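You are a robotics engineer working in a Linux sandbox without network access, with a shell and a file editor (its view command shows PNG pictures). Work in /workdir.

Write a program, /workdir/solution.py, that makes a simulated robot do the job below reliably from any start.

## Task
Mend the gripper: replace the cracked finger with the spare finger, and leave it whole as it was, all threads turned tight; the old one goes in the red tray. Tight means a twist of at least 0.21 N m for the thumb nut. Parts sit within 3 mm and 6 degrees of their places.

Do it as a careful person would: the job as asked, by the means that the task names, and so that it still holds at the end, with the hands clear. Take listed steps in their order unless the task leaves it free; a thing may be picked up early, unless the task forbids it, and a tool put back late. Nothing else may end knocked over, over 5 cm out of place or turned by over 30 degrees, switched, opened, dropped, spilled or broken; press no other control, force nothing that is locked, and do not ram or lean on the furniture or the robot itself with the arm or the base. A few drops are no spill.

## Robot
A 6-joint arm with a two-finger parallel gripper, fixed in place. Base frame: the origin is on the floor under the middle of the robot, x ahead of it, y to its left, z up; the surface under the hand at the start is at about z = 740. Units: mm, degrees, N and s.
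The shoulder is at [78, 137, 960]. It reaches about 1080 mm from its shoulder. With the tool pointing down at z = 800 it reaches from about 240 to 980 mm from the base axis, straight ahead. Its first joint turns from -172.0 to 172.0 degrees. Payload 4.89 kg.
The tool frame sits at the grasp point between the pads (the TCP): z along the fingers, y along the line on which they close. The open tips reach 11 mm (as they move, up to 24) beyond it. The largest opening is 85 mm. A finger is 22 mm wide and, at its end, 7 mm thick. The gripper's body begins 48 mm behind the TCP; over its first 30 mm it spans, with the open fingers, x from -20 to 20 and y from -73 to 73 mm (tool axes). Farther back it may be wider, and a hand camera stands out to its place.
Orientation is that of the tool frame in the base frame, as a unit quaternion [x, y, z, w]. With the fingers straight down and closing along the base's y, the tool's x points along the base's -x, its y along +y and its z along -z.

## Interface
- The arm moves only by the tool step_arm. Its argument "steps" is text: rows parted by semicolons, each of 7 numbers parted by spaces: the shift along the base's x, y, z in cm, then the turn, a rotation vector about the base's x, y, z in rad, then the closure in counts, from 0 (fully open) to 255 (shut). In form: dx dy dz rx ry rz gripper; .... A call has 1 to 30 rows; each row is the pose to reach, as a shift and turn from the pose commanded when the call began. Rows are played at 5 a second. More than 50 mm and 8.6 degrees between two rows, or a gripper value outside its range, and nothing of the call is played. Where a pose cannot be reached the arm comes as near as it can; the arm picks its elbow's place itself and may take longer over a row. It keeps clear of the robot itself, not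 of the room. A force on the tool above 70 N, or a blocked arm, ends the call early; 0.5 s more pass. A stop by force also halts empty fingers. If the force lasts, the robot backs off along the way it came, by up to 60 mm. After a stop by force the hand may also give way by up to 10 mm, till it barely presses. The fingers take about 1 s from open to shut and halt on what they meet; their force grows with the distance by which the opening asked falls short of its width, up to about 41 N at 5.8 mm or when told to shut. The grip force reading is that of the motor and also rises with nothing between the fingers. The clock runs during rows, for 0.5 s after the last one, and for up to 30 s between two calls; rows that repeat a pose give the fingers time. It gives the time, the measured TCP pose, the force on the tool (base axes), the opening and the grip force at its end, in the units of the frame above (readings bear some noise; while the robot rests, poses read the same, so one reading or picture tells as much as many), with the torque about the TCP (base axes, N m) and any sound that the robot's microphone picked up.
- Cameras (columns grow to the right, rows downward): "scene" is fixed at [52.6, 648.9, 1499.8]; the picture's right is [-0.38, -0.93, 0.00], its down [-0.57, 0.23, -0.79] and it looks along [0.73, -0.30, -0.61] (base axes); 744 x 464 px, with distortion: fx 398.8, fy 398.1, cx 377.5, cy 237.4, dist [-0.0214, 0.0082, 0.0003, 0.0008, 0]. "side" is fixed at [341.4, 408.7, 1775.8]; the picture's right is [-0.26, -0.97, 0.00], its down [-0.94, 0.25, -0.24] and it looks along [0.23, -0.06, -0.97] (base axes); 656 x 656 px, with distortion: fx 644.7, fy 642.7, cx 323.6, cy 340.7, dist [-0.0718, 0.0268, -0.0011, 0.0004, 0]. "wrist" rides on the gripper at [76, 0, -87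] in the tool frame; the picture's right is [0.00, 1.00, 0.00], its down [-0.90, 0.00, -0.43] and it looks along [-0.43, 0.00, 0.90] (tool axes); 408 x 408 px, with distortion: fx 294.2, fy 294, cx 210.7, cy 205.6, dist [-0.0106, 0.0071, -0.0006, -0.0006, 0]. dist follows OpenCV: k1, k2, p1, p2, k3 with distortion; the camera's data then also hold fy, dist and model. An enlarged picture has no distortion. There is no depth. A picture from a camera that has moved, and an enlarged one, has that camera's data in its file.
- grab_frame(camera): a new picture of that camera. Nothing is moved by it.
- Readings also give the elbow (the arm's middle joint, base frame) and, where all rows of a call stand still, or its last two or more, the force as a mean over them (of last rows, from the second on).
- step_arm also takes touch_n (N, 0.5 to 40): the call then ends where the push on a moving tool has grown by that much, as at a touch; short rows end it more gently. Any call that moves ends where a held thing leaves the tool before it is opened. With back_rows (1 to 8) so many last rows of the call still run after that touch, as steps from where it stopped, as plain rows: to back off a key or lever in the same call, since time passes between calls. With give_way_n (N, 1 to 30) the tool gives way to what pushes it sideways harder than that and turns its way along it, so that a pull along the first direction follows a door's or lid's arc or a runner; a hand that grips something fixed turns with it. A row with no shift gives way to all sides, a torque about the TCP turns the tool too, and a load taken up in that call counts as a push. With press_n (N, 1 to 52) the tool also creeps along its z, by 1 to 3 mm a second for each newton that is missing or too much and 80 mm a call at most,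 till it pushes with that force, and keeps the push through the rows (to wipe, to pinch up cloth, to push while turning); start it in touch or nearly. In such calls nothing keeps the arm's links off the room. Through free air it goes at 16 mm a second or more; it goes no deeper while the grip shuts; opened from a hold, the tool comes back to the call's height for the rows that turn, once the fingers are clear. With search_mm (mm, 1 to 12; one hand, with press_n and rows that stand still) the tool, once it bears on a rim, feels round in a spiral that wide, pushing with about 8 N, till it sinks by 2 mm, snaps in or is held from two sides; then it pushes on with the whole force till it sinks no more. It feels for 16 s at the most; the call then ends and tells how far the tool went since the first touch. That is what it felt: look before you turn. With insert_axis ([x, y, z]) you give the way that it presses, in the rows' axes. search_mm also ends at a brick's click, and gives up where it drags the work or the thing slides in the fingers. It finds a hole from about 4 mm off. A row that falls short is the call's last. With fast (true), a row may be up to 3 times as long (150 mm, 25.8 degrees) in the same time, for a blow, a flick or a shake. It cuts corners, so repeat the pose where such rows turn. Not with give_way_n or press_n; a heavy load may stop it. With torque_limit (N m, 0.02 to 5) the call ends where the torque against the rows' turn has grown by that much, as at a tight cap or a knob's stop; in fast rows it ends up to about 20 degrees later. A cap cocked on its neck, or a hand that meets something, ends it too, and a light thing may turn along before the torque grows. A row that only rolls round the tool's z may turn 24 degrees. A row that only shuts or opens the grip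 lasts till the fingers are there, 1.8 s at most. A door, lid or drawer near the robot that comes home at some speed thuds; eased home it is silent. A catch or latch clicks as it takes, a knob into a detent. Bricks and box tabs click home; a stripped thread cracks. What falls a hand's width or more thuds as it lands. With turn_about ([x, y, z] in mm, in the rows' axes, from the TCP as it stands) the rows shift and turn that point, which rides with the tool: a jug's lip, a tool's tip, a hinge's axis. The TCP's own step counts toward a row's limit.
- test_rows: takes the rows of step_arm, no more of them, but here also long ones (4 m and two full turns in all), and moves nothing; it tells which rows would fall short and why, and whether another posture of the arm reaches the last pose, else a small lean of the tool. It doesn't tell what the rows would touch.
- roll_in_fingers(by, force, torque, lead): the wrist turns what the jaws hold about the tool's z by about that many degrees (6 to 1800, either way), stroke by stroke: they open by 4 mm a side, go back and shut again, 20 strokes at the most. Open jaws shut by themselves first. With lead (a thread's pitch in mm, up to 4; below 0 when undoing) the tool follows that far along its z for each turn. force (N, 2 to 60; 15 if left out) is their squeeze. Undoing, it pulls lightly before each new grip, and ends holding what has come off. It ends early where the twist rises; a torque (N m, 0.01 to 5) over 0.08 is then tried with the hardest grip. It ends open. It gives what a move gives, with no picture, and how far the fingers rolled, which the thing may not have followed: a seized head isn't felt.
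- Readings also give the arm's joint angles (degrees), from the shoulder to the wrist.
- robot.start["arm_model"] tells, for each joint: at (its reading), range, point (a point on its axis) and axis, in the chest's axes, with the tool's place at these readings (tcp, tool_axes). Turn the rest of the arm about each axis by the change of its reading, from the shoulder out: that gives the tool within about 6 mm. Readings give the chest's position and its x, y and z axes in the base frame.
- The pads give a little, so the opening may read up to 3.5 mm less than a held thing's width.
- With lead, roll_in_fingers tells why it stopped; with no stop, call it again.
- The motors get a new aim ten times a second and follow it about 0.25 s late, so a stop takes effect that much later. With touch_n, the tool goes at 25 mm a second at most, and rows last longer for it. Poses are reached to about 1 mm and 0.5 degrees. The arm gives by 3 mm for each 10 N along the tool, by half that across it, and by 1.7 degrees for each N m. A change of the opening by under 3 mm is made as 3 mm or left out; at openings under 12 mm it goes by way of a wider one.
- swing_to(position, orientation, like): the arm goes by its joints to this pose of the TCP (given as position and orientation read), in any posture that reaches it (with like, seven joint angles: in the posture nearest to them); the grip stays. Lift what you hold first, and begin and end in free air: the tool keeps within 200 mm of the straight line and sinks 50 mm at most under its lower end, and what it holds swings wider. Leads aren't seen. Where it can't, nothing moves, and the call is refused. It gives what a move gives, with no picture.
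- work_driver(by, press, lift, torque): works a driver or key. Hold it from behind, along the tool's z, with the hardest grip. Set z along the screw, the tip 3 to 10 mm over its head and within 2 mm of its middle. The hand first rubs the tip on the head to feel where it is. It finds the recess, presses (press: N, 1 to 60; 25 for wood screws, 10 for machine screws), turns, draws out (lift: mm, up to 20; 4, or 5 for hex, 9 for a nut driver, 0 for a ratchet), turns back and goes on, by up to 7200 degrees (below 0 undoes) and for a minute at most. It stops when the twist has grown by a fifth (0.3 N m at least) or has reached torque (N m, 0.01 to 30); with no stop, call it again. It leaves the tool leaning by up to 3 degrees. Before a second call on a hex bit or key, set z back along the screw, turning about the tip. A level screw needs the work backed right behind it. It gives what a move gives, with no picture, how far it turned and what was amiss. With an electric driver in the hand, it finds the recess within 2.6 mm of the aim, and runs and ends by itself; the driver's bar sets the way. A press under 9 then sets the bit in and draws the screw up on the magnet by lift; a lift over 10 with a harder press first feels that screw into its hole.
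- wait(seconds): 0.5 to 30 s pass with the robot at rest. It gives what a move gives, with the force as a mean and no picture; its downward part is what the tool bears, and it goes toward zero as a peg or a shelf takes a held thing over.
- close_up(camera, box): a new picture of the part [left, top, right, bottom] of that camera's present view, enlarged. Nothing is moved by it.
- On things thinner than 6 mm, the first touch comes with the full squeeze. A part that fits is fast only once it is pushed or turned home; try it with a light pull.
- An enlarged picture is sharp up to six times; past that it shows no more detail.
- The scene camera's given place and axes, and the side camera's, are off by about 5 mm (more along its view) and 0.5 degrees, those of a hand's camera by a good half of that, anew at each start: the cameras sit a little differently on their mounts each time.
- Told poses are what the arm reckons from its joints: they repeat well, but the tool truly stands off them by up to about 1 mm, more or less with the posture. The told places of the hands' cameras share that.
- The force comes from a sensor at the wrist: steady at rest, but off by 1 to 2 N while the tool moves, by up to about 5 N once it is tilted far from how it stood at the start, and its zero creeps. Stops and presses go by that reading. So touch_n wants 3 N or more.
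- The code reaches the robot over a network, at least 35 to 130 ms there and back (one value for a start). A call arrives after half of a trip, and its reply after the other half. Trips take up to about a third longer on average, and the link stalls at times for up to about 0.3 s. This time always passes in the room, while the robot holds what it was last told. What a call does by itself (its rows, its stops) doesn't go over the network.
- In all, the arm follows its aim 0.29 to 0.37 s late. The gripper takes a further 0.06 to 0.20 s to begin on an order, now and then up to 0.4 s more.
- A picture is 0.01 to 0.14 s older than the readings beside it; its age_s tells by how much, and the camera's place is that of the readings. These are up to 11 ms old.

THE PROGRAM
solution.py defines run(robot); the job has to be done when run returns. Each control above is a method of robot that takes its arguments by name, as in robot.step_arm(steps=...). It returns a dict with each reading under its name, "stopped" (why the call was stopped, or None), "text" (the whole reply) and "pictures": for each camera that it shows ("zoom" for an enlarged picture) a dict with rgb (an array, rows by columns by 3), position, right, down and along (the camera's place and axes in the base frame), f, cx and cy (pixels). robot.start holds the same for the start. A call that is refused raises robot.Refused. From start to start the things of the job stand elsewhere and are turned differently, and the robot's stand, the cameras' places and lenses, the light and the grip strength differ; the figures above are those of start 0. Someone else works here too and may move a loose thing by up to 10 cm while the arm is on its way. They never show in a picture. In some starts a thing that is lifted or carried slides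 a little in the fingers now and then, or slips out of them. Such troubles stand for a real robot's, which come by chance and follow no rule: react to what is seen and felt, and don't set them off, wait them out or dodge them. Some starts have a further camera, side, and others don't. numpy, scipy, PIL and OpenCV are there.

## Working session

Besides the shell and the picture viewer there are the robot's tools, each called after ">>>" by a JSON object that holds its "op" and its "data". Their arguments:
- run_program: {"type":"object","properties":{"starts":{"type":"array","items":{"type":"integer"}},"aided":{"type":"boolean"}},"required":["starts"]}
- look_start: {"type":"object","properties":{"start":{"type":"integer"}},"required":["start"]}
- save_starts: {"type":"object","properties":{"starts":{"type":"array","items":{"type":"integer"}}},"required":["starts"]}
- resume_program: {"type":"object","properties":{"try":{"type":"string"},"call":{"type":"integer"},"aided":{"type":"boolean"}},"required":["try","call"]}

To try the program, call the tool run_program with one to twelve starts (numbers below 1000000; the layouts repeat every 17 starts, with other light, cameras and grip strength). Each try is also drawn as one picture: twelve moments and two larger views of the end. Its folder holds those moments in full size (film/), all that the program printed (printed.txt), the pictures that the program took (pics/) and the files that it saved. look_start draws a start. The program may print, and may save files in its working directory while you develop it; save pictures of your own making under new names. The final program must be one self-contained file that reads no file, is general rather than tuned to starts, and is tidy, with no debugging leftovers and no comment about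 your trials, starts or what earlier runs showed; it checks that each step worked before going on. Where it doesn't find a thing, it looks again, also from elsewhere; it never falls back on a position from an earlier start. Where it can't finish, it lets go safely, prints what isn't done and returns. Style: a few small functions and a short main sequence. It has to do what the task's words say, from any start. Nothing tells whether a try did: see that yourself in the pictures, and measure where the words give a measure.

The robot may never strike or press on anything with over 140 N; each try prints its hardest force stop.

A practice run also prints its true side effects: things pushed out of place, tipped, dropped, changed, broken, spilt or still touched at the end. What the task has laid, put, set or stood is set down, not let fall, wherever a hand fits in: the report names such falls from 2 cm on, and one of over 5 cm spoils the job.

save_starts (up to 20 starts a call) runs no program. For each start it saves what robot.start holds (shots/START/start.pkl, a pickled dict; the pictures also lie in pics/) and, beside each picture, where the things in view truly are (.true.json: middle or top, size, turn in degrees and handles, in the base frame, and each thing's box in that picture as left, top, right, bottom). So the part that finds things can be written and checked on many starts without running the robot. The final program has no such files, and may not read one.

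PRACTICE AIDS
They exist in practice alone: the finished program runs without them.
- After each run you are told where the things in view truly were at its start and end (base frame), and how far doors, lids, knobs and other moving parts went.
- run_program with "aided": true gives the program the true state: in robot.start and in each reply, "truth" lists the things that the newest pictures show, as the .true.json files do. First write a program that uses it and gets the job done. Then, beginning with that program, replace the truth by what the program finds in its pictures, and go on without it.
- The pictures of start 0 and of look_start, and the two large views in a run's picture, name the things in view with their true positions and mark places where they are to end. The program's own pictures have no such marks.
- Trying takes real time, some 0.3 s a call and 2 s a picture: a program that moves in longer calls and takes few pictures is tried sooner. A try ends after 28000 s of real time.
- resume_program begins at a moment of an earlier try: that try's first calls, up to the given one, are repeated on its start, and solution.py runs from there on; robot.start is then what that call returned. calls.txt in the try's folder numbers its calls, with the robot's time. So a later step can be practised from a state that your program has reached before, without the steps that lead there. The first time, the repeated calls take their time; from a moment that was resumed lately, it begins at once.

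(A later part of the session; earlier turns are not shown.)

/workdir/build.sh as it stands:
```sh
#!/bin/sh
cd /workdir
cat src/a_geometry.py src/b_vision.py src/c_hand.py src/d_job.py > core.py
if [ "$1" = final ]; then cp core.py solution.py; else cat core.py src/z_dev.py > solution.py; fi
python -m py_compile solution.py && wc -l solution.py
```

```bash
cd /workdir && sed -n 416,560p src/d_job.py; cat src/z_dev.py; cat x_drop.py; cat lg.sh tl.sh gl.sh rs.sh; ls; ls runs | tail -30
```

```text
def discard(hand, part):
    """Put the cracked finger into the red tray."""
    for placed in (False, True):
        tray, inside = find_tray(hand)
        if inside:
            hand.places.setdefault(part, inside[0])
            return
        if not placed:
            goal = tray_place(hand, tray)
            fetch(hand, part)
            set_down(hand, goal)
    raise Setback(f"the {part.name} is not in the red tray")


def put_on(hand, part):
    """Put the spare finger or the plate into its seat on the rail."""
    fetch(hand, part)
    insert(hand, hand.seats[part], 9)
    release(hand, hand.reading["gripper_width"] + 18)
    if not is_seated(hand, part):
        raise Setback(f"the {part.name} does not sit in its place")


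def screw_on(hand, nut):
    """Put a nut on its stud and turn it tight."""
    fetch(hand, nut)
    insert(hand, hand.seats[nut] @ at(z=THREAD), 5)
    tight = run_down(hand, hand.seats[nut])
    release(hand, 40)
    if not (is_seated(hand, nut) and tight):
        raise Setback(f"the {nut.name} is not tight on its seat")


def put_down(hand):
    if hand.holding:
        set_down(hand, hand.parking[hand.part])


def insist(hand, step, part):
    """Do a step. After a setback, put down what is held and try again."""
    for attempt in range(6):
        try:
            if attempt:
                put_down(hand)
                find_parking(hand)
            return step(hand, part)
        except Setback as setback:
            print(f"Setback: {setback}.")
            hand.last_place = hand.pose[:3, 3]
    raise Trouble("it went wrong too often")


def run(robot):
    hand = Hand(robot)
    steps = [(take_off, NUTS[0]), (take_off, NUTS[1]), (take_off, PLATE), (discard, CRACKED),
             (put_on, SPARE), (put_on, PLATE), (screw_on, NUTS[0]), (screw_on, NUTS[1])]
    try:
        get_ready(hand)
        while steps:
            insist(hand, *steps[0])
            del steps[0]
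        print("The gripper is mended.")
    except (Trouble, robot.Refused) as trouble:
        undone = ", ".join(f"{step.__name__.replace('_', ' ')} the {part.name}" for step, part in steps)
        print(f"Stopped: {trouble}. Not done: {undone}.")
    with suppress(Trouble, robot.Refused):
        put_down(hand)
        hand.move(hand.within_reach(at(z=max(250 - hand.aim[2, 3], 0)) @ hand.aim))


# ---- development logger (not part of the final program)
from builtins import print as _print
import pickle as _pk, time as _tm, traceback as _tb, sys as _sys
np.set_printoptions(precision=2, suppress=True, linewidth=220)
_LOG = open('log.txt', 'w'); _VIEWS = []; _T0 = _tm.time(); _H = [None]; _CALLS = []; _REPLAY = None
def _log(*a):
    _print(*a, file=_LOG); _LOG.flush()
def _p(T):
    return 'None' if T is None else '[%.2f %.2f %.2f | yaw %.2f zx %.2f zy %.2f]' % (*T[:3, 3], yaw_of(T), np.degrees(np.arcsin(T[0, 2])), np.degrees(np.arcsin(T[1, 2])))
def _who(n=2):
    f = _sys._getframe(n); names = []
    while f and len(names) < 3:
        if not f.f_code.co_name.startswith(('_', '<')): names.append(f.f_code.co_name)
        f = f.f_back
    return '/'.join(reversed(names))
class _Robot:
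    def __init__(s, r): s.r = r; s.n = 0; s.Refused = r.Refused; s.truth = None; s.old = []; s.start = r.start
    def replay(s, path, n):
        calls = _pk.load(open(path, 'rb')); s.start = calls[0]; s.old = calls[1:n + 1]
    def __getattr__(s, k):
        def _call(**kw):
            s.n += 1
            h = _H[0]
            if s.n <= len(s.old):
                ok, r = s.old[s.n - 1]; assert ok == k, (s.n, ok, k)
            else: r = getattr(s.r, k)(**kw)
            _CALLS.append((k, r))
            if k == 'step_arm':
                T = inv(h.origin) @ frame(r['position'], Rotation.from_quat(r['orientation']).as_rotvec(degrees=True))
                extra = [l for l in r['text'].split('\n') if any(w in l for w in ('sound', 'heard', 'short', 'thud', 'click'))]
                _log('%d t%.0f %s r%d %s %s F%s M%s w%.1f g%.0f %s %s' % (s.n, r['time_s'], _who(), kw['steps'].count(';') + 1, {a: b for a, b in kw.items() if a != 'steps'} or '', _p(T @ DOWN), r['ft_force'], r['moment'], r['gripper_width'], r['grasp_force'], 'STOP ' + str(r['stopped']) if r['stopped'] else '', extra or ''))
            elif k == 'swing_to': _log('%d swing_to' % s.n, r['joint angles'], r['stopped'])
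            elif 'pictures' in r:
                t = r.get('truth'); s.truth = t['things'] if isinstance(t, dict) else t
                pic = list(r['pictures'].values())[0]
                _VIEWS.append(dict(n=s.n, who=_who(), pic={a: b for a, b in pic.items() if a != 'rgb'}, origin=h.origin, mount=h.mount, tool=h.pose, width=h.reading['gripper_width'], truth=s.truth, gain=h.gain, places={p.name: q for p, q in h.places.items()}))
                cv2.imwrite('x_%03d.png' % s.n, pic['rgb'][:, :, ::-1])
                _log('%d %s %s' % (s.n, k, _who()))
            return r
        return _call
_init = Hand.__init__
def _hand_init(s, robot):
    _H[0] = s; _init(s, robot)
Hand.__init__ = _hand_init
def _truth(name, near):
    h = _H[0]; out = []
    for t in h.robot.truth or []:
        if t['name'] in name:
            c = apply(inv(h.origin), t['centre']); out.append((norm(c - near), 'truth centre %s yaw %.0f tilt %s z %s' % (c, wrap(t['yaw'] - yaw_of(h.origin)), t['tilt'], np.subtract(t['foot_top_z'], TABLE))))
    return min(out)[1] if out else ''
_best_fit = best_fit
def best_fit(part, guesses, views, slack, *a, **k):
    t = _tm.time(); pose = _best_fit(part, guesses, views, slack, *a, **k)
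    _VIEWS[-1].setdefault('fits', []).append(dict(part=part.name, guesses=guesses, slack=slack, pose=pose, views=len(views)))
    _log('    fit %s %s tilt %.0f agree %s (%.1fs) %s' % (part.name, _p(pose), -1 if pose is None else tilt_of(pose), np.array([view.agreement(part.shape, part.tone, guesses[0] if pose is None else pose) for view in views]), _tm.time() - t, _truth(part.name, guesses[0][:3, 3])))
    return pose
def _traced(name):
    f = globals()[name]
    def _g(*a, **k):
        _log('>> %s %s real %.0f' % (name, [x.name if hasattr(x, 'name') else _p(x) if getattr(x, 'shape', 0) == (4, 4) else 'plain %s w%d %s' % (x.plain, x.width, _p(x.tool @ DOWN)) if isinstance(x, Grip) else '' for x in a[1:]], _tm.time() - _T0))
        r = f(*a, **k)
        _log('<< %s %s' % (name, _p(_H[0].held @ DOWN) if name in ('allow_for_slide', 'grasp') else _p(r) if isinstance(r, np.ndarray) and r.shape == (4, 4) else (_p(r[0]), [_p(q) for q in r[1]]) if name == 'find_tray' else r))
        if name == 'find_parking': _log('   ', [_p(q) for q in _H[0].parking.values()])
        if name == 'search': _log('    trays', [_p(_H[0].places.get(t)) for t in (RED_TRAY, GREEN_TRAY)])
        if name == 'calibrate': _log('   origin', _p(_H[0].origin), 'mount', _H[0].mount[:3, 3], turn_of(_H[0].mount))
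        return r
    _g.__name__ = name; globals()[name] = _g
for _n in 'find_rail calibrate find_parking find_tray turn_over tray_place search grasp turn_up allow_for_slide lower is_seated take_off discard put_on screw_on run_down tighten'.split():
    if _n in globals(): _traced(_n)
def print(*a):
    _log('!!', *a); _print(*a)
def _restore(r, d, n, lost):
    """State of an earlier try at call n, for resume_program."""
    now = r.start; r.start = _pk.load(open('/workdir/runs/%s/calls.pkl' % d, 'rb'))[0]
    v = [v for v in _pk.load(open('/workdir/runs/%s/views.pkl' % d, 'rb')) if v['n'] <= n][-1]
    h = Hand(r); h.reading = now; h.work_in(inv(h.origin) @ v['origin']); h.aim = h.pose; h.opening = now['gripper_width']
    h.mount, h.gain = v['mount'], v['gain']
    known = {p.name: p for p in (*NUTS, PLATE, SPARE, CRACKED, RED_TRAY, GREEN_TRAY, RAIL, HUB)}
    h.places = {known.get(k, SPARE._replace(name=k)): q for k, q in v['places'].items()}
    h.places.update({RAIL: at(), HUB: at()})
    h.seats = {nut: at(x, 0, NUT_SEAT, h.facing) for nut, x in zip(NUTS, STUDS)}
    h.seats.update({PLATE: at(0, 0, PLATE_SEAT, h.facing), CRACKED: at(65, 0, FINGER_SEAT, h.facing), SPARE: at(65, 0, FINGER_SEAT, h.facing)})
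    h.places.pop(lost, None); h.last_place = h.pose[:3, 3]
    return h
_run = run
def run(robot):
    r = _Robot(robot)
    if _REPLAY: r.replay(*_REPLAY)
    try:
        _run(r)
        if '_after' in globals(): _after(_H[0])
    except Exception: _log(_tb.format_exc()); _print(_tb.format_exc()[-200:])
    finally:
        _pk.dump(_VIEWS, open('views.pkl', 'wb')); _pk.dump([r.start] + _CALLS, open('calls.pkl', 'wb')); print('calls', r.n, 'sim', _H[0].reading['time_s'], 'real %.0f' % (_tm.time() - _T0))

# ---- development only: stage a drop in the first carry of each step
_move = Hand.move; _dropped = set(); _RNG = []; _SEED = 1; _WHICH = None
def _stack():
    f = _sys._getframe(1); names = []
    while f: names.append(f.f_code.co_name); f = f.f_back
    return names
def _drop_move(s, *stops, **k):
    names = _stack()
    if names[1] == 'carry':
        if not _RNG: _RNG.append(np.random.default_rng([_SEED, int(abs(s.origin[:2, 3]).sum() * 1000)]))
        step = [n for n in names if n in ('take_off', 'discard', 'put_on', 'screw_on')]
        key = (step and step[0], s.part)
        if step and key not in _dropped and 'turn_up' not in names and (_WHICH is None or s.part in _WHICH):
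            _dropped.add(key); rng = _RNG[0]
            near = [i for i, p in enumerate(stops) if abs(p[1, 3]) < 45 and abs(p[0, 3]) < 215]
            n = rng.choice(near) if near and rng.random() < 0.5 else rng.integers(len(stops))
            _log('## DROP', s.part.name, _p(stops[n] @ s.held))
            opening = s.opening
            _move(s, *stops[:n + 1], s.reading['gripper_width'] + 8, *stops[n + 1:n + 3], **k)
            _move(s, opening)
            return False
    return _move(s, *stops, **k)
Hand.move = _drop_move
def screw_on(hand, nut): pass
#!/bin/sh
# short story of a run
grep -E '^(##|!!|    fit|>> (turn_up|grasp|lower)|<< (lower|grasp))|STOP stopped.*(left|force above)|short|grasp/move r2  .*g[0-9][0-9]' runs/$1/log.txt | sed -E 's/ real [0-9]+//; s/\([0-9.]+s\) //; s/truth centre/T/; s/(left|right) thumb //g; s/keeper |spare |cracked //g; s/ F\[.*\] M\[[^]]*\]//; s/([0-9]\.[0-9])[0-9]+/\1/g; s/agree //; s/  +/ /g' | cut -c1-${2:-170}
#!/bin/sh
# story after the last staged drop
./lg.sh $1 400 | awk '/^## DROP/{buf=""} {buf=buf $0 "\n"} END{printf "%s", buf}' | grep -v "^>> lower\|^<< grasp\|^!! Stopped\|^!! calls" | sed -E "s/^>> turn_up \['[a-z]+', '[^']*', /TU /; s/^>> grasp \['[a-z]+', '[^']*', /G /; s/\.[0-9]//g; s/ \| / /g; s/\[0 0 0\]//" | head -${2:-12} | cut -c1-${3:-130}
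#!/bin/sh
# the last calls before each failed grip
grep -B4 "could not be gripped" runs/$1/log.txt | grep -E "grasp/move" | grep -v " r[4-9]  \[" | sed -E "s/ t[0-9]+ [a-z_\/]+ / /; s/\.[0-9]+//g; s/ M\[[^]]*\]//; s/stopped in row/row/; s/; the commanded.*//; s/\{.*\}/T/" | cut -c1-150 | head -${2:-6}
#!/bin/sh
# rs.sh RUNDIR CALL LOST 'statements'
./build.sh && cat >> solution.py <<F
def _run(r):
    hand = _restore(r, '$1', $2, $3)
    $4
F
python -m py_compile solution.py
__pycache__
ana0.py
ana1.py
ana2.py
ana3.py
build.sh
core.py
e1.py
e10.py
e11.py
e12.py
e13.py
e2.py
e3.py
e4.py
e5.py
e6.py
e7.py
e8.py
e9.py
g1.py
g2.py
geo0.py
gl.sh
lg.sh
lib0.py
m1.py
m2.py
m3.py
m4.py
m5.py
m6.py
mk.py
mont.py
off.py
old
p1.py
p2.py
pics
refit.py
rs.sh
runs
shots
smoke.py
sol_drop.py
solution.py
src
start0
sub.py
t1.py
t2.py
t3.py
t4.py
t5.py
tl.sh
triples.pkl
v
vis.py
x_drop.py
x_tight.py
015_start7
015_start9
016_start7
017_start0
017_start1
017_start11
017_start12
017_start13
017_start14
017_start15
017_start16
017_start3
017_start4
018_start13
019_start1
019_start12
019_start13
019_start15
019_start7
019_start8
020_start15
021_start15
022_start11
022_start12
022_start13
022_start16
022_start3
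022_start4
022_start5
022_start6
```

```bash
cd /workdir && mkdir -p old/v22 && cp -r src old/v22/ && ./build.sh && python smoke.py 2>&1 | tail -5
```

```text
1188 solution.py
292
>> search ['spare finger', ''] real 5;>> take_off ['left thumb nut'] real 6;>> take_off ['right thumb nut'] real 7;>> take_off ['keeper plate'] real 9;>> discard ['cracked finger'] real 10;>> tray_place ['[-230.00 0.00 0.00 | yaw;>> put_on ['spare finger'] real 20;>> put_on ['keeper plate'] real 23;>> screw_on ['left thumb nut'] real 26;>> tighten ['[-178.00 0.00 100.80 | yaw ;>> screw_on ['right thumb nut'] real 30;>> tighten ['[178.00 0.00 100.80 | yaw 1;The gripper is mended.
calls 191 sim 0.0 real 34
```

>>> {"op": "run_program", "data": {"starts": [5,6,8,12,13,15,16], "aided": true}}

```text
start 5: the program ran to its end; ended at 879 s after 329 calls; force stops 0; side effects: none; picture: runs/023_start5/film.png
truly, at the start (base frame, mm): blue finger middle [740.0, 530.0, 820.0], turned -90.0 degrees; blue finger middle [740.0, 465.0, 820.0], turned -90.0 degrees; blue finger middle [740.0, 400.0, 820.0], turned -90.0 degrees; spare finger middle [666.0, 113.0, 772.0], turned -85.0 degrees; blue finger middle [740.0, 270.0, 820.0], turned -90.0 degrees; keeper plate middle [740.0, 400.0, 809.0], turned -90.0 degrees; thumb nut middle [740.0, 578.0, 815.0], turned -90.0 degrees; thumb nut middle [740.0, 222.0, 815.0], turned -90.0 degrees; cracked finger middle [740.0, 335.0, 820.0], turned -90.0 degrees; red tray top [765.0, 635.0, 744.0], turned 156.0 degrees; green tray middle [666.0, 113.0, 750.0], turned -85.0 degrees
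truly, at the end (base frame, mm): blue finger middle [740.0, 530.0, 820.0], turned -90.0 degrees; blue finger middle [740.0, 465.0, 820.0], turned -90.0 degrees; blue finger middle [740.0, 400.0, 820.0], turned -90.0 degrees; spare finger middle [740.0, 335.0, 820.0], turned -90.0 degrees; blue finger middle [740.0, 270.0, 820.0], turned -90.0 degrees; keeper plate middle [740.0, 400.0, 809.0], turned -90.0 degrees; thumb nut middle [740.0, 578.0, 815.0], turned 16.0 degrees; thumb nut middle [740.0, 222.0, 815.0], turned -91.0 degrees; cracked finger middle [760.0, 641.0, 772.0], turned 64.0 degrees; red tray top [765.0, 635.0, 744.0], turned 156.0 degrees; green tray middle [666.0, 113.0, 750.0], turned -85.0 degrees; leaflet middle [1004.0, 413.0, 873.0], turned -81.0 degrees
The gripper is mended.
calls 329 sim 879.3 real 876

start 6: the program ran to its end; ended at 915 s after 332 calls; force stops 0; side effects: none; picture: runs/023_start6/film.png
truly, at the start (base frame, mm): blue finger middle [640.0, 530.0, 820.0], turned -90.0 degrees; blue finger middle [640.0, 465.0, 820.0], turned -90.0 degrees; blue finger middle [640.0, 400.0, 820.0], turned -90.0 degrees; spare finger middle [539.0, 232.0, 772.0], turned -111.0 degrees; blue finger middle [640.0, 270.0, 820.0], turned -90.0 degrees; keeper plate middle [640.0, 400.0, 809.0], turned -90.0 degrees; thumb nut middle [640.0, 578.0, 815.0], turned -90.0 degrees; thumb nut middle [640.0, 222.0, 815.0], turned -90.0 degrees; cracked finger middle [640.0, 335.0, 820.0], turned -90.0 degrees; red tray top [663.0, 656.0, 744.0], turned 75.0 degrees
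truly, at the end (base frame, mm): blue finger middle [640.0, 530.0, 820.0], turned -90.0 degrees; blue finger middle [640.0, 465.0, 820.0], turned -90.0 degrees; blue finger middle [640.0, 400.0, 820.0], turned -90.0 degrees; spare finger middle [640.0, 335.0, 820.0], turned -90.0 degrees; blue finger middle [640.0, 270.0, 820.0], turned -90.0 degrees; keeper plate middle [640.0, 401.0, 809.0], turned -90.0 degrees; thumb nut middle [640.0, 578.0, 815.0], turned -90.0 degrees; thumb nut middle [640.0, 222.0, 815.0], turned -148.0 degrees; cracked finger middle [664.0, 654.0, 772.0], turned -74.0 degrees; red tray top [663.0, 656.0, 744.0], turned 75.0 degrees; green tray middle [539.0, 232.0, 750.0], turned -111.0 degrees; leaflet middle [879.0, 425.0, 873.0], turned -94.0 degrees
The gripper is mended.
calls 332 sim 914.7 real 861

start 8: the program ran to its end; ended at 891 s after 335 calls; force stops 0; side effects: none; picture: runs/023_start8/film.png
truly, at the start (base frame, mm): blue finger middle [792.0, -466.0, 820.0], turned -135.0 degrees; blue finger middle [746.0, -512.0, 820.0], turned -135.0 degrees; blue finger middle [700.0, -558.0, 820.0], turned -135.0 degrees; spare finger middle [529.0, -766.0, 772.0], turned -109.0 degrees; blue finger middle [608.0, -650.0, 820.0], turned -135.0 degrees; keeper plate middle [700.0, -558.0, 809.0], turned -135.0 degrees; thumb nut middle [826.0, -432.0, 815.0], turned -135.0 degrees; thumb nut middle [574.0, -684.0, 815.0], turned -135.0 degrees; cracked finger middle [654.0, -604.0, 820.0], turned -135.0 degrees; red tray top [847.0, -406.0, 744.0], turned 63.0 degrees
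truly, at the end (base frame, mm): blue finger middle [792.0, -466.0, 820.0], turned -135.0 degrees; blue finger middle [746.0, -512.0, 820.0], turned -135.0 degrees; blue finger middle [700.0, -558.0, 820.0], turned -135.0 degrees; spare finger middle [655.0, -604.0, 820.0], turned -135.0 degrees; blue finger middle [608.0, -650.0, 820.0], turned -135.0 degrees; keeper plate middle [700.0, -559.0, 809.0], turned -135.0 degrees; thumb nut middle [826.0, -432.0, 815.0], turned -136.0 degrees; thumb nut middle [574.0, -684.0, 815.0], turned -136.0 degrees; cracked finger middle [858.0, -385.0, 772.0], turned -117.0 degrees; red tray top [847.0, -406.0, 744.0], turned 63.0 degrees; green tray middle [529.0, -766.0, 750.0], turned -109.0 degrees; leaflet middle [871.0, -719.0, 873.0], turned -141.0 degrees
The gripper is mended.
calls 335 sim 891.1 real 847

start 12: the program ran to its end; ended at 875 s after 334 calls; force stops 0; side effects: none; picture: runs/023_start12/film.png
truly, at the start (base frame, mm): blue finger middle [740.0, 480.0, 820.0], turned -90.0 degrees; blue finger middle [740.0, 415.0, 820.0], turned -90.0 degrees; blue finger middle [740.0, 350.0, 820.0], turned -90.0 degrees; spare finger middle [675.0, 125.0, 772.0], turned -52.0 degrees; blue finger middle [740.0, 220.0, 820.0], turned -90.0 degrees; keeper plate middle [740.0, 350.0, 809.0], turned -90.0 degrees; thumb nut middle [740.0, 528.0, 815.0], turned -90.0 degrees; thumb nut middle [740.0, 172.0, 815.0], turned -90.0 degrees; cracked finger middle [740.0, 285.0, 820.0], turned -90.0 degrees; red tray top [663.0, 571.0, 744.0], turned 88.0 degrees; green tray middle [675.0, 125.0, 750.0], turned -52.0 degrees
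truly, at the end (base frame, mm): blue finger middle [740.0, 480.0, 820.0], turned -90.0 degrees; blue finger middle [740.0, 415.0, 820.0], turned -90.0 degrees; blue finger middle [740.0, 350.0, 820.0], turned -90.0 degrees; spare finger middle [740.0, 285.0, 820.0], turned -90.0 degrees; blue finger middle [740.0, 220.0, 820.0], turned -90.0 degrees; keeper plate middle [740.0, 350.0, 809.0], turned -90.0 degrees; thumb nut middle [740.0, 528.0, 815.0], turned -95.0 degrees; thumb nut middle [740.0, 172.0, 815.0], turned -94.0 degrees; cracked finger middle [664.0, 571.0, 772.0], turned -92.0 degrees; red tray top [663.0, 571.0, 744.0], turned 88.0 degrees; green tray middle [675.0, 125.0, 750.0], turned -52.0 degrees; leaflet middle [998.0, 336.0, 873.0], turned -89.0 degrees
The gripper is mended.
calls 334 sim 875.3 real 848

start 13: the program ran to its end; ended at 929 s after 342 calls; force stops 0; side effects: none; picture: runs/023_start13/film.png
truly, at the start (base frame, mm): blue finger middle [380.0, -640.0, 820.0], turned 180.0 degrees; blue finger middle [315.0, -640.0, 820.0], turned 180.0 degrees; blue finger middle [250.0, -640.0, 820.0], turned 180.0 degrees; spare finger middle [48.0, -515.0, 772.0], turned -149.0 degrees; blue finger middle [120.0, -640.0, 820.0], turned 180.0 degrees; keeper plate middle [250.0, -640.0, 809.0], turned 180.0 degrees; thumb nut middle [428.0, -640.0, 815.0], turned -180.0 degrees; thumb nut middle [72.0, -640.0, 815.0], turned -180.0 degrees; cracked finger middle [185.0, -640.0, 820.0], turned 180.0 degrees; red tray top [464.0, -625.0, 744.0], turned 144.0 degrees
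truly, at the end (base frame, mm): blue finger middle [380.0, -640.0, 820.0], turned 180.0 degrees; blue finger middle [315.0, -640.0, 820.0], turned 180.0 degrees; blue finger middle [250.0, -640.0, 820.0], turned 180.0 degrees; spare finger middle [185.0, -640.0, 820.0], turned 180.0 degrees; blue finger middle [120.0, -640.0, 820.0], turned 180.0 degrees; keeper plate middle [251.0, -640.0, 809.0], turned 180.0 degrees; thumb nut middle [428.0, -640.0, 815.0], turned 176.0 degrees; thumb nut middle [72.0, -640.0, 815.0], turned -177.0 degrees; cracked finger middle [484.0, -639.0, 772.0], turned -7.0 degrees; red tray top [464.0, -625.0, 744.0], turned 144.0 degrees; green tray middle [48.0, -515.0, 750.0], turned -149.0 degrees; leaflet middle [225.0, -916.0, 873.0], turned -170.0 degrees
The gripper is mended.
calls 342 sim 929.3 real 917

start 15: the program ran to its end; ended at 1065 s after 383 calls; force stops 0; side effects: none; picture: runs/023_start15/film.png
truly, at the start (base frame, mm): blue finger middle [640.0, 430.0, 820.0], turned -90.0 degrees; blue finger middle [640.0, 365.0, 820.0], turned -90.0 degrees; blue finger middle [640.0, 300.0, 820.0], turned -90.0 degrees; spare finger middle [525.0, 65.0, 772.0], turned -88.0 degrees; blue finger middle [640.0, 170.0, 820.0], turned -90.0 degrees; keeper plate middle [640.0, 300.0, 809.0], turned -90.0 degrees; thumb nut middle [640.0, 478.0, 815.0], turned -90.0 degrees; thumb nut middle [640.0, 122.0, 815.0], turned -90.0 degrees; cracked finger middle [640.0, 235.0, 820.0], turned -90.0 degrees
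truly, at the end (base frame, mm): blue finger middle [640.0, 430.0, 820.0], turned -90.0 degrees; blue finger middle [640.0, 365.0, 820.0], turned -90.0 degrees; blue finger middle [640.0, 300.0, 820.0], turned -90.0 degrees; spare finger middle [640.0, 235.0, 820.0], turned -90.0 degrees; blue finger middle [640.0, 170.0, 820.0], turned -90.0 degrees; keeper plate middle [640.0, 300.0, 809.0], turned -90.0 degrees; thumb nut middle [640.0, 478.0, 815.0], turned -96.0 degrees; thumb nut middle [640.0, 122.0, 815.0], turned -91.0 degrees; cracked finger middle [693.0, 497.0, 772.0], turned -179.0 degrees; red tray top [674.0, 495.0, 744.0], turned 31.0 degrees; green tray middle [525.0, 65.0, 750.0], turned -88.0 degrees; leaflet middle [931.0, 297.0, 873.0], turned -87.0 degrees; red tray middle [674.0, 495.0, 750.0], turned 31.0 degrees
Setback: the left thumb nut did not get to its place.
The gripper is mended.
calls 383 sim 1065.4 real 988

start 16: the program ran to its end; ended at 1056 s after 397 calls; force stops 0; side effects: none; picture: runs/023_start16/film.png
truly, at the start (base frame, mm): blue finger middle [640.0, 430.0, 820.0], turned -90.0 degrees; blue finger middle [640.0, 365.0, 820.0], turned -90.0 degrees; blue finger middle [640.0, 300.0, 820.0], turned -90.0 degrees; spare finger middle [542.0, 35.0, 772.0], turned -116.0 degrees; blue finger middle [640.0, 170.0, 820.0], turned -90.0 degrees; keeper plate middle [640.0, 300.0, 809.0], turned -90.0 degrees; thumb nut middle [640.0, 478.0, 815.0], turned -90.0 degrees; thumb nut middle [640.0, 122.0, 815.0], turned -90.0 degrees; cracked finger middle [640.0, 235.0, 820.0], turned -90.0 degrees; red tray top [714.0, 520.0, 744.0], turned -96.0 degrees; green tray middle [542.0, 35.0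, 750.0], turned -116.0 degrees
truly, at the end (base frame, mm): blue finger middle [640.0, 430.0, 820.0], turned -90.0 degrees; blue finger middle [640.0, 365.0, 820.0], turned -90.0 degrees; blue finger middle [640.0, 300.0, 820.0], turned -90.0 degrees; spare finger middle [640.0, 235.0, 820.0], turned -90.0 degrees; blue finger middle [640.0, 170.0, 820.0], turned -90.0 degrees; keeper plate middle [640.0, 301.0, 809.0], turned -90.0 degrees; thumb nut middle [640.0, 478.0, 815.0], turned 134.0 degrees; thumb nut middle [640.0, 122.0, 815.0], turned -87.0 degrees; cracked finger middle [699.0, 523.0, 772.0], turned -96.0 degrees; red tray top [714.0, 520.0, 744.0], turned -96.0 degrees; green tray middle [542.0, 35.0, 750.0], turned -116.0 degrees; leaflet middle [915.0, 269.0, 873.0], turned -85.0 degrees
Setback: the left thumb nut did not get to its place.
Setback: the left thumb nut did not get to its place.
The gripper is mended.
calls 397 sim 1056.1 real 988
```

```bash
cd /workdir && for s in 15 16; do echo == $s; grep -n -B3 -A12 "^!! Setback" runs/023_start$s/log.txt | sed -E 's/ M\[[^]]*\]//; s/ real [0-9]+//' | cut -c1-220 | grep -v "grab_frame\|close_up" | head -40; done; for s in 5 6 8 12 13 15 16; do grep -A0 "tighten/move" runs/023_start$s/log.txt | sed -E 's/.*M(\[[^]]*\]).*/\1/' | tail -2 | tr '\n' ' '; echo; done
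```

```text
== 15
84-69 t212 fetch/unscrew/move r15  [-178.07 0.11 103.40 | yaw -123.83 zx -0.19 zy 0.18] F[-0.3, 0.2, -0.1] w28.0 g35  
85-70 t214 fetch/unscrew/move r4 {'touch_n': 8} [-178.17 0.01 115.60 | yaw -123.83 zx -0.19 zy 0.18] F[-0.5, 0.3, -1.3] w28.0 g35  
86-71 t220 set_down/carry/move r20  [-110.16 -119.99 55.50 | yaw -179.92 zx -0.00 zy 0.32] F[0.0, 0.3, 0.9] w18.8 g0 STOP stopped in row 20: the held thing left the tool; the commanded pose is now the measured one 
87:!! Setback: the left thumb nut did not get to its place.
88->> find_parking []
89-72 t222 find_parking/survey/move r1  [-110.26 -119.99 55.60 | yaw -179.92 zx -0.00 zy 0.16] F[-0.1, 0.3, 1.0] w84.4 g0  
90-73 t227 look_round/travel/move r22  [-68.06 -185.79 249.00 | yaw 31.43 zx 0.30 zy -0.17] F[-0.4, -0.5, 0.0] w84.4 g0  
91-74 t229 look_round/travel/move r7  [-60.16 -200.09 270.70 | yaw -0.16 zx -0.00 zy -0.16] F[-0.4, 0.2, 0.3] w84.4 g0  
93-76 t233 look_round/travel/move r16  [-0.16 -260.29 270.10 | yaw 89.89 zx 0.11 zy -0.11] F[0.1, 0.5, 0.4] w84.4 g0  
95-78 t237 look_round/travel/move r18  [59.84 -199.69 270.00 | yaw 179.92 zx 0.16 zy -0.00] F[0.1, 0.6, -0.2] w84.4 g0  
97-<< find_parking None
98-    ['[0.00 -260.00 0.00 | yaw 180.00 zx 0.00 zy 0.00]', '[10.00 -150.00 0.00 | yaw 180.00 zx 0.00 zy 0.00]', '[-114.00 -120.00 0.00 | yaw 180.00 zx 0.00 zy 0.00]', '[110.00 -120.00 0.00 | yaw 180.00 zx 0.00 zy 0.00]'
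99->> take_off ['left thumb nut']
== 16
84-69 t211 fetch/unscrew/move r15  [-178.01 -0.17 103.90 | yaw -123.95 zx -0.08 zy 0.14] F[-0.7, 0.1, -0.9] w27.6 g36  
85-70 t212 fetch/unscrew/move r4 {'touch_n': 8} [-178.11 -0.27 116.00 | yaw -123.95 zx -0.08 zy 0.14] F[-0.8, 0.4, -1.1] w27.6 g35  
86-71 t216 set_down/carry/move r20  [-178.10 -37.47 123.90 | yaw -123.95 zx -0.08 zy 0.14] F[-0.3, 0.6, 0.9] w18.9 g0 STOP stopped in row 6: the held thing left the tool; the commanded pose is now the measured one ['hear
87:!! Setback: the left thumb nut did not get to its place.
88->> find_parking []
89-72 t218 find_parking/survey/move r1  [-178.20 -37.77 123.70 | yaw -123.95 zx -0.08 zy 0.14] F[-0.2, 0.6, 0.4] w84.3 g0  
90-73 t222 look_round/travel/move r21  [-103.46 -152.15 226.00 | yaw 86.35 zx -0.23 zy -0.11] F[-0.4, 1.3, 0.2] w84.3 g0  
91-74 t226 look_round/travel/move r15  [-59.85 -200.14 269.50 | yaw -0.06 zx 0.08 zy -0.08] F[-0.1, 0.4, -0.1] w84.3 g0  
93-76 t230 look_round/travel/move r16  [-0.13 -259.82 270.00 | yaw 89.90 zx -0.34 zy -0.34] F[-0.4, 0.4, 0.2] w84.3 g0  
95-78 t235 look_round/travel/move r18  [59.95 -200.21 269.60 | yaw 179.69 zx 0.00 zy 0.16] F[-0.9, 0.9, 0.1] w84.3 g0  
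97-<< find_parking None
98-    ['[0.00 -260.00 0.00 | yaw 180.00 zx 0.00 zy 0.00]', '[0.00 -150.00 0.00 | yaw 180.00 zx 0.00 zy 0.00]', '[-186.00 -120.00 0.00 | yaw 180.00 zx 0.00 zy 0.00]', '[110.00 -120.00 0.00 | yaw 180.00 zx 0.00 zy 0.00]',
99->> take_off ['left thumb nut']
--
313-232 t658 fetch/grasp/move r2  [-185.37 -119.78 26.50 | yaw -179.66 zx 0.16 zy -0.16] F[-0.5, 0.9, 0.8] w27.6 g43  
314-<< grasp [0.00 -0.00 26.27 | yaw -0.00 zx -0.00 zy 0.00]
315-233 t661 insert/carry/move r13  [-183.28 -84.18 60.20 | yaw -179.66 zx 0.24 zy -0.08] F[-1.0, 0.6, 0.7] w20.1 g0 STOP stopped in row 5: the held thing left the tool; the commanded pose is now the measured one 
316:!! Setback: the left thumb nut did not get to its place.
317->> find_parking []
318-234 t663 find_parking/survey/move r1  [-183.28 -84.18 60.10 | yaw -179.66 zx 0.16 zy -0.16] F[-1.0, 0.7, 0.9] w84.0 g0  
319-235 t668 look_round/travel/move r23  [-81.16 -180.05 249.10 | yaw 31.45 zx 0.10 zy -0.06] F[-0.5, 1.0, 0.6] w84.0 g0  
320-236 t671 look_round/travel/move r8  [-60.35 -200.54 269.90 | yaw 0.34 zx 0.16 zy -0.16] F[-0.7, 0.9, 0.8] w84.0 g0  
322-238 t675 look_round/travel/move r16  [0.57 -260.12 270.10 | yaw 90.13 zx 0.23 zy 0.00] F[-0.8, 0.9, 0.8] w84.0 g0  
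324-240 t679 look_round/travel/move r18  [60.25 -200.31 270.20 | yaw -179.98 zx -0.00 zy 0.16] F[-1.4, 1.1, 1.0] w84.0 g0  
326-<< find_parking None
327-    ['[0.00 -260.00 0.00 | yaw 180.00 zx 0.00 zy 0.00]', '[0.00 -150.00 0.00 | yaw 180.00 zx 0.00 zy 0.00]', '[-110.00 -120.00 0.00 | yaw 180.00 zx 0.00 zy 0.00]', '[110.00 -172.00 0.00 | yaw 180.00 zx 0.00 zy 0.00]'
328->> screw_on ['left thumb nut']
[0.08, -0.01, 0.28] [0.08, -0.09, 0.45] 
[-0.18, 0.09, 0.25] [-0.15, 0.12, 0.35] 
[-0.2, -0.06, 0.36] [-0.21, -0.14, 0.47] 
[0.04, -0.27, 0.35] [0.05, -0.3, 0.42] 
[0.01, -0.12, 0.21] [-0.05, -0.05, 0.37] 
[0.15, -0.18, 0.21] [0.37, -0.08, 0.41] 
[-0.29, 0.06, 0.26] [-0.19, 0.08, 0.4] 
```

View /workdir/runs/023_start16/film.png

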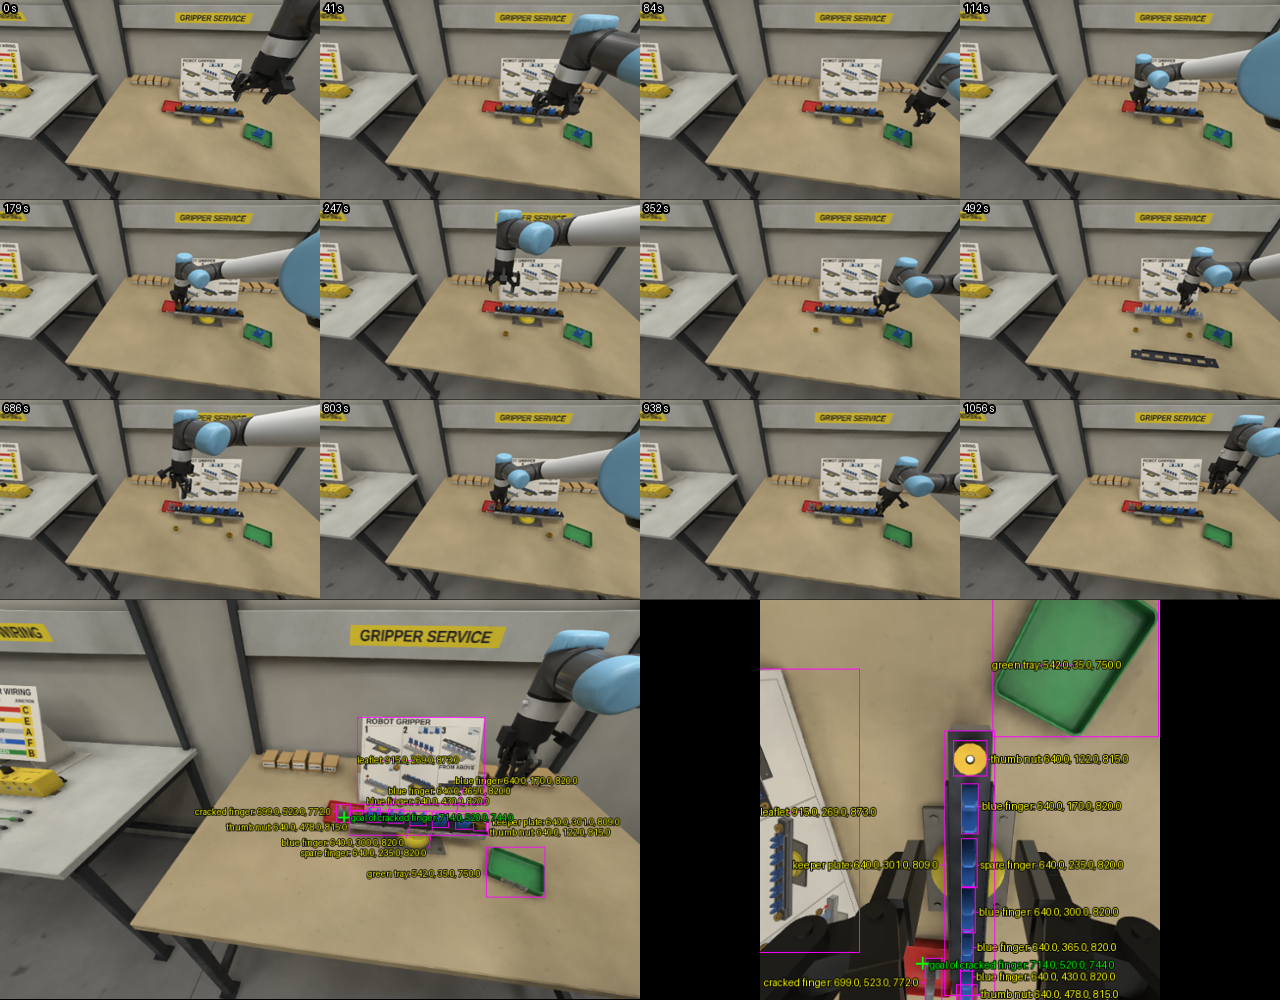

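```bash
cd /workdir && for s in 12 6; do echo == $s; awk '/^## DROP/{buf=""} {buf=buf $0 "\n"} END{printf "%s", buf}' runs/022_start$s/log.txt | grep -v "look_round\|grab_frame\|close_up\|find_parking" | sed -E 's/ real [0-9]+//; s/; the commanded.*//' | cut -c1-260 | head -24; done
```

```text
== 12
## DROP right thumb nut [178.00 -14.00 109.05 | yaw -124.00 zx 0.00 zy 0.00]
155 t473 set_down/carry/move r7  [177.87 -41.88 118.20 | yaw -124.17 zx 0.25 zy 0.04] F[0.0, -0.1, 0.7] M[0.01, 0.0, 0.02] w35.1 g0  ['heard: thud']
156 t474 set_down/carry/move r1  [177.87 -41.68 118.60 | yaw -124.17 zx 0.25 zy 0.04] F[0.0, -0.1, 1.0] M[0.01, 0.01, -0.01] w19.2 g0  
!! Setback: the right thumb nut did not get to its place.
    ['[0.00 -260.00 0.00 | yaw 180.00 zx 0.00 zy 0.00]', '[0.00 -150.00 0.00 | yaw 180.00 zx 0.00 zy 0.00]', '[-110.00 -172.00 0.00 | yaw 180.00 zx 0.00 zy 0.00]', '[110.00 -120.00 0.00 | yaw 180.00 zx 0.00 zy 0.00]', '[0.00 -150.00 0.00 | yaw 180.00 zx 0.00 z
>> take_off ['right thumb nut']
>> search ['right thumb nut', '']
165 t494 search/survey/move r1  [59.32 -199.51 270.50 | yaw 179.69 zx 0.41 zy 0.08] F[-0.2, 0.2, 0.6] M[-0.04, -0.03, 0.01] w84.4 g0  
    fit right thumb nut [182.34 -98.80 18.48 | yaw -112.64 zx 77.11 zy -12.88] tilt 90 agree [0.88 0.82 0.98] (9.5s) truth centre [ 190.99 -100.87   18.  ] yaw 77 tilt 90 z [-2. 37.]
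<< search [182.34 -98.80 18.48 | yaw -112.64 zx 77.11 zy -12.88]
    trays ['[-219.63 -76.58 0.00 | yaw 177.34 zx 0.00 zy 0.00]', '[223.10 -66.12 0.00 | yaw 38.66 zx 0.00 zy 0.00]']
>> turn_up ['right thumb nut', '[182.34 -98.80 18.48 | yaw -112.64 zx 77.11 zy -12.88]', 'plain True w30 [199.40 -102.70 32.28 | yaw 167.11 zx 29.17 zy -6.40]']
>> grasp ['right thumb nut', '[182.34 -98.80 18.48 | yaw -112.64 zx 77.11 zy -12.88]', '[205.84 -104.18 32.28 | yaw -12.89 zx -29.17 zy 6.40]', '']
180 t533 turn_up/grasp/move r1  [189.19 -103.07 150.70 | yaw 179.85 zx 0.32 zy -0.00] F[-0.2, -0.5, 0.5] M[0.06, -0.02, 0.01] w47.7 g0  
181 t536 grasp/travel/move r12  [227.59 -108.46 73.60 | yaw 167.39 zx 29.46 zy -6.94] F[-0.5, -1.5, 8.7] M[0.0, -0.16, 0.03] w47.7 g0  
182 t537 grasp/align/move r2  [228.09 -108.16 73.20 | yaw 167.24 zx 29.39 zy -6.72] F[0.9, -1.6, 12.8] M[0.09, -0.25, 0.08] w48.1 g2  
183 t538 grasp/align/move r2  [228.19 -108.46 72.50 | yaw 167.24 zx 29.20 zy -7.04] F[1.1, -3.2, 17.0] M[0.05, -0.44, -0.02] w48.5 g3  
184 t539 turn_up/grasp/move r9 {'touch_n': 8} [225.39 -107.16 70.40 | yaw 167.51 zx 29.33 zy -7.33] F[-0.5, -1.4, 3.2] M[-0.09, -0.03, 0.01] w47.7 g0 STOP stopped in row 3: the force on the tool changed by as much as was asked
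185 t541 turn_up/grasp/move r6  [247.29 -112.96 109.50 | yaw 167.51 zx 29.33 zy -7.33] F[-0.1, -1.1, 2.1] M[-0.04, -0.01, 0.01] w47.7 g0  
!! Setback: the right thumb nut could not be gripped.
    ['[0.00 -260.00 0.00 | yaw 180.00 zx 0.00 zy 0.00]', '[0.00 -150.00 0.00 | yaw 180.00 zx 0.00 zy 0.00]', '[-110.00 -170.00 0.00 | yaw 180.00 zx 0.00 zy 0.00]', '[110.00 -120.00 0.00 | yaw 180.00 zx 0.00 zy 0.00]', '[0.00 -150.00 0.00 | yaw 180.00 zx 0.00 z
>> take_off ['right thumb nut']
>> search ['right thumb nut', '']
194 t560 search/survey/move r1  [60.12 -199.91 270.60 | yaw 179.94 zx 0.08 zy 0.24] F[-0.4, -0.7, 0.4] M[0.07, -0.06, -0.01] w84.4 g0  
== 6
## DROP right thumb nut [170.18 -80.18 73.05 | yaw -129.09 zx 0.00 zy -0.00]
161 t504 set_down/carry/move r13  [154.11 -100.41 100.20 | yaw -139.61 zx 0.31 zy -0.14] F[-0.1, 0.5, -0.2] M[-0.05, -0.01, 0.0] w34.7 g0  
162 t506 set_down/carry/move r1  [154.11 -100.41 100.20 | yaw -139.61 zx 0.36 zy -0.04] F[-0.1, 0.6, -0.4] M[-0.06, -0.01, -0.01] w18.9 g0  
!! Setback: the right thumb nut did not get to its place.
    ['[0.00 -260.00 0.00 | yaw 180.00 zx 0.00 zy 0.00]', '[0.00 -150.00 0.00 | yaw 180.00 zx 0.00 zy 0.00]', '[-110.00 -172.00 0.00 | yaw 180.00 zx 0.00 zy 0.00]', '[92.00 -180.00 0.00 | yaw 180.00 zx 0.00 zy 0.00]', '[0.00 -150.00 0.00 | yaw 180.00 zx 0.00 zy
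>> take_off ['right thumb nut']
>> search ['right thumb nut', '']
171 t526 search/survey/move r1  [59.50 -199.70 270.30 | yaw 179.77 zx 0.40 zy -0.08] F[-0.8, 0.2, -0.1] M[-0.01, -0.11, 0.0] w83.5 g0  
    fit right thumb nut [178.29 -65.38 21.54 | yaw -53.65 zx 0.06 zy 0.42] tilt 180 agree [0.65 0.88 0.82] (11.6s) truth centre [177.95 -64.94  13.  ] yaw -137 tilt 180 z [ 4. 22.]
<< search [178.29 -65.38 21.54 | yaw -53.65 zx 0.06 zy 0.42]
    trays ['[-255.82 23.71 0.00 | yaw 165.96 zx 0.00 zy 0.00]', '[169.55 -98.62 0.00 | yaw 158.20 zx 0.00 zy 0.00]']
>> turn_up ['right thumb nut', '[178.29 -65.38 21.54 | yaw -53.65 zx 0.06 zy 0.42]', 'plain True w30 [183.81 -65.29 32.13 | yaw 180.00 zx 30.00 zy -0.00]']
>> grasp ['right thumb nut', '[178.29 -65.38 21.54 | yaw -53.65 zx 0.06 zy 0.42]', '[187.71 -65.29 32.13 | yaw -0.00 zx -30.00 zy 0.00]', '']
186 t562 turn_up/grasp/move r1  [178.05 -65.34 150.20 | yaw 179.45 zx 0.40 zy -0.08] F[-1.2, 0.7, 0.0] M[-0.08, -0.17, -0.02] w47.6 g0  
187 t565 grasp/travel/move r10  [209.65 -65.17 70.90 | yaw 179.64 zx 30.25 zy -0.02] F[-0.7, 2.8, 0.0] M[-0.3, -0.09, -0.05] w47.6 g0  
188 t566 grasp/align/move r2  [210.95 -64.77 71.10 | yaw 179.66 zx 30.33 zy -0.10] F[-1.0, 3.0, 0.1] M[-0.34, -0.13, -0.09] w47.6 g0  
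189 t567 grasp/align/move r2  [209.95 -64.97 71.10 | yaw -179.73 zx 29.76 zy 0.13] F[-0.9, 2.3, 0.8] M[-0.3, -0.12, -0.07] w47.6 g0  
190 t570 turn_up/grasp/move r10 {'touch_n': 8} [194.85 -65.25 45.10 | yaw -179.77 zx 29.90 zy -0.05] F[-0.7, 2.3, 0.7] M[-0.29, -0.08, -0.04] w47.6 g0 STOP stopped in row 10: the force on the tool changed by as much as was asked
191 t572 turn_up/grasp/move r6  [217.85 -66.38 84.50 | yaw -179.80 zx 29.82 zy 0.03] F[-0.5, 2.8, 0.0] M[-0.31, -0.06, -0.06] w47.6 g0  
!! Setback: the right thumb nut could not be gripped.
    ['[0.00 -260.00 0.00 | yaw 180.00 zx 0.00 zy 0.00]', '[0.00 -150.00 0.00 | yaw 180.00 zx 0.00 zy 0.00]', '[-110.00 -172.00 0.00 | yaw 180.00 zx 0.00 zy 0.00]', '[92.00 -178.00 0.00 | yaw 180.00 zx 0.00 zy 0.00]', '[0.00 -150.00 0.00 | yaw 180.00 zx 0.00 zy
>> take_off ['right thumb nut']
>> search ['right thumb nut', '']
200 t591 search/survey/move r1  [60.19 -200.00 270.40 | yaw 179.93 zx 0.00 zy 0.16] F[-1.1, 0.7, -1.0] M[-0.1, -0.16, -0.01] w84.9 g0  
```

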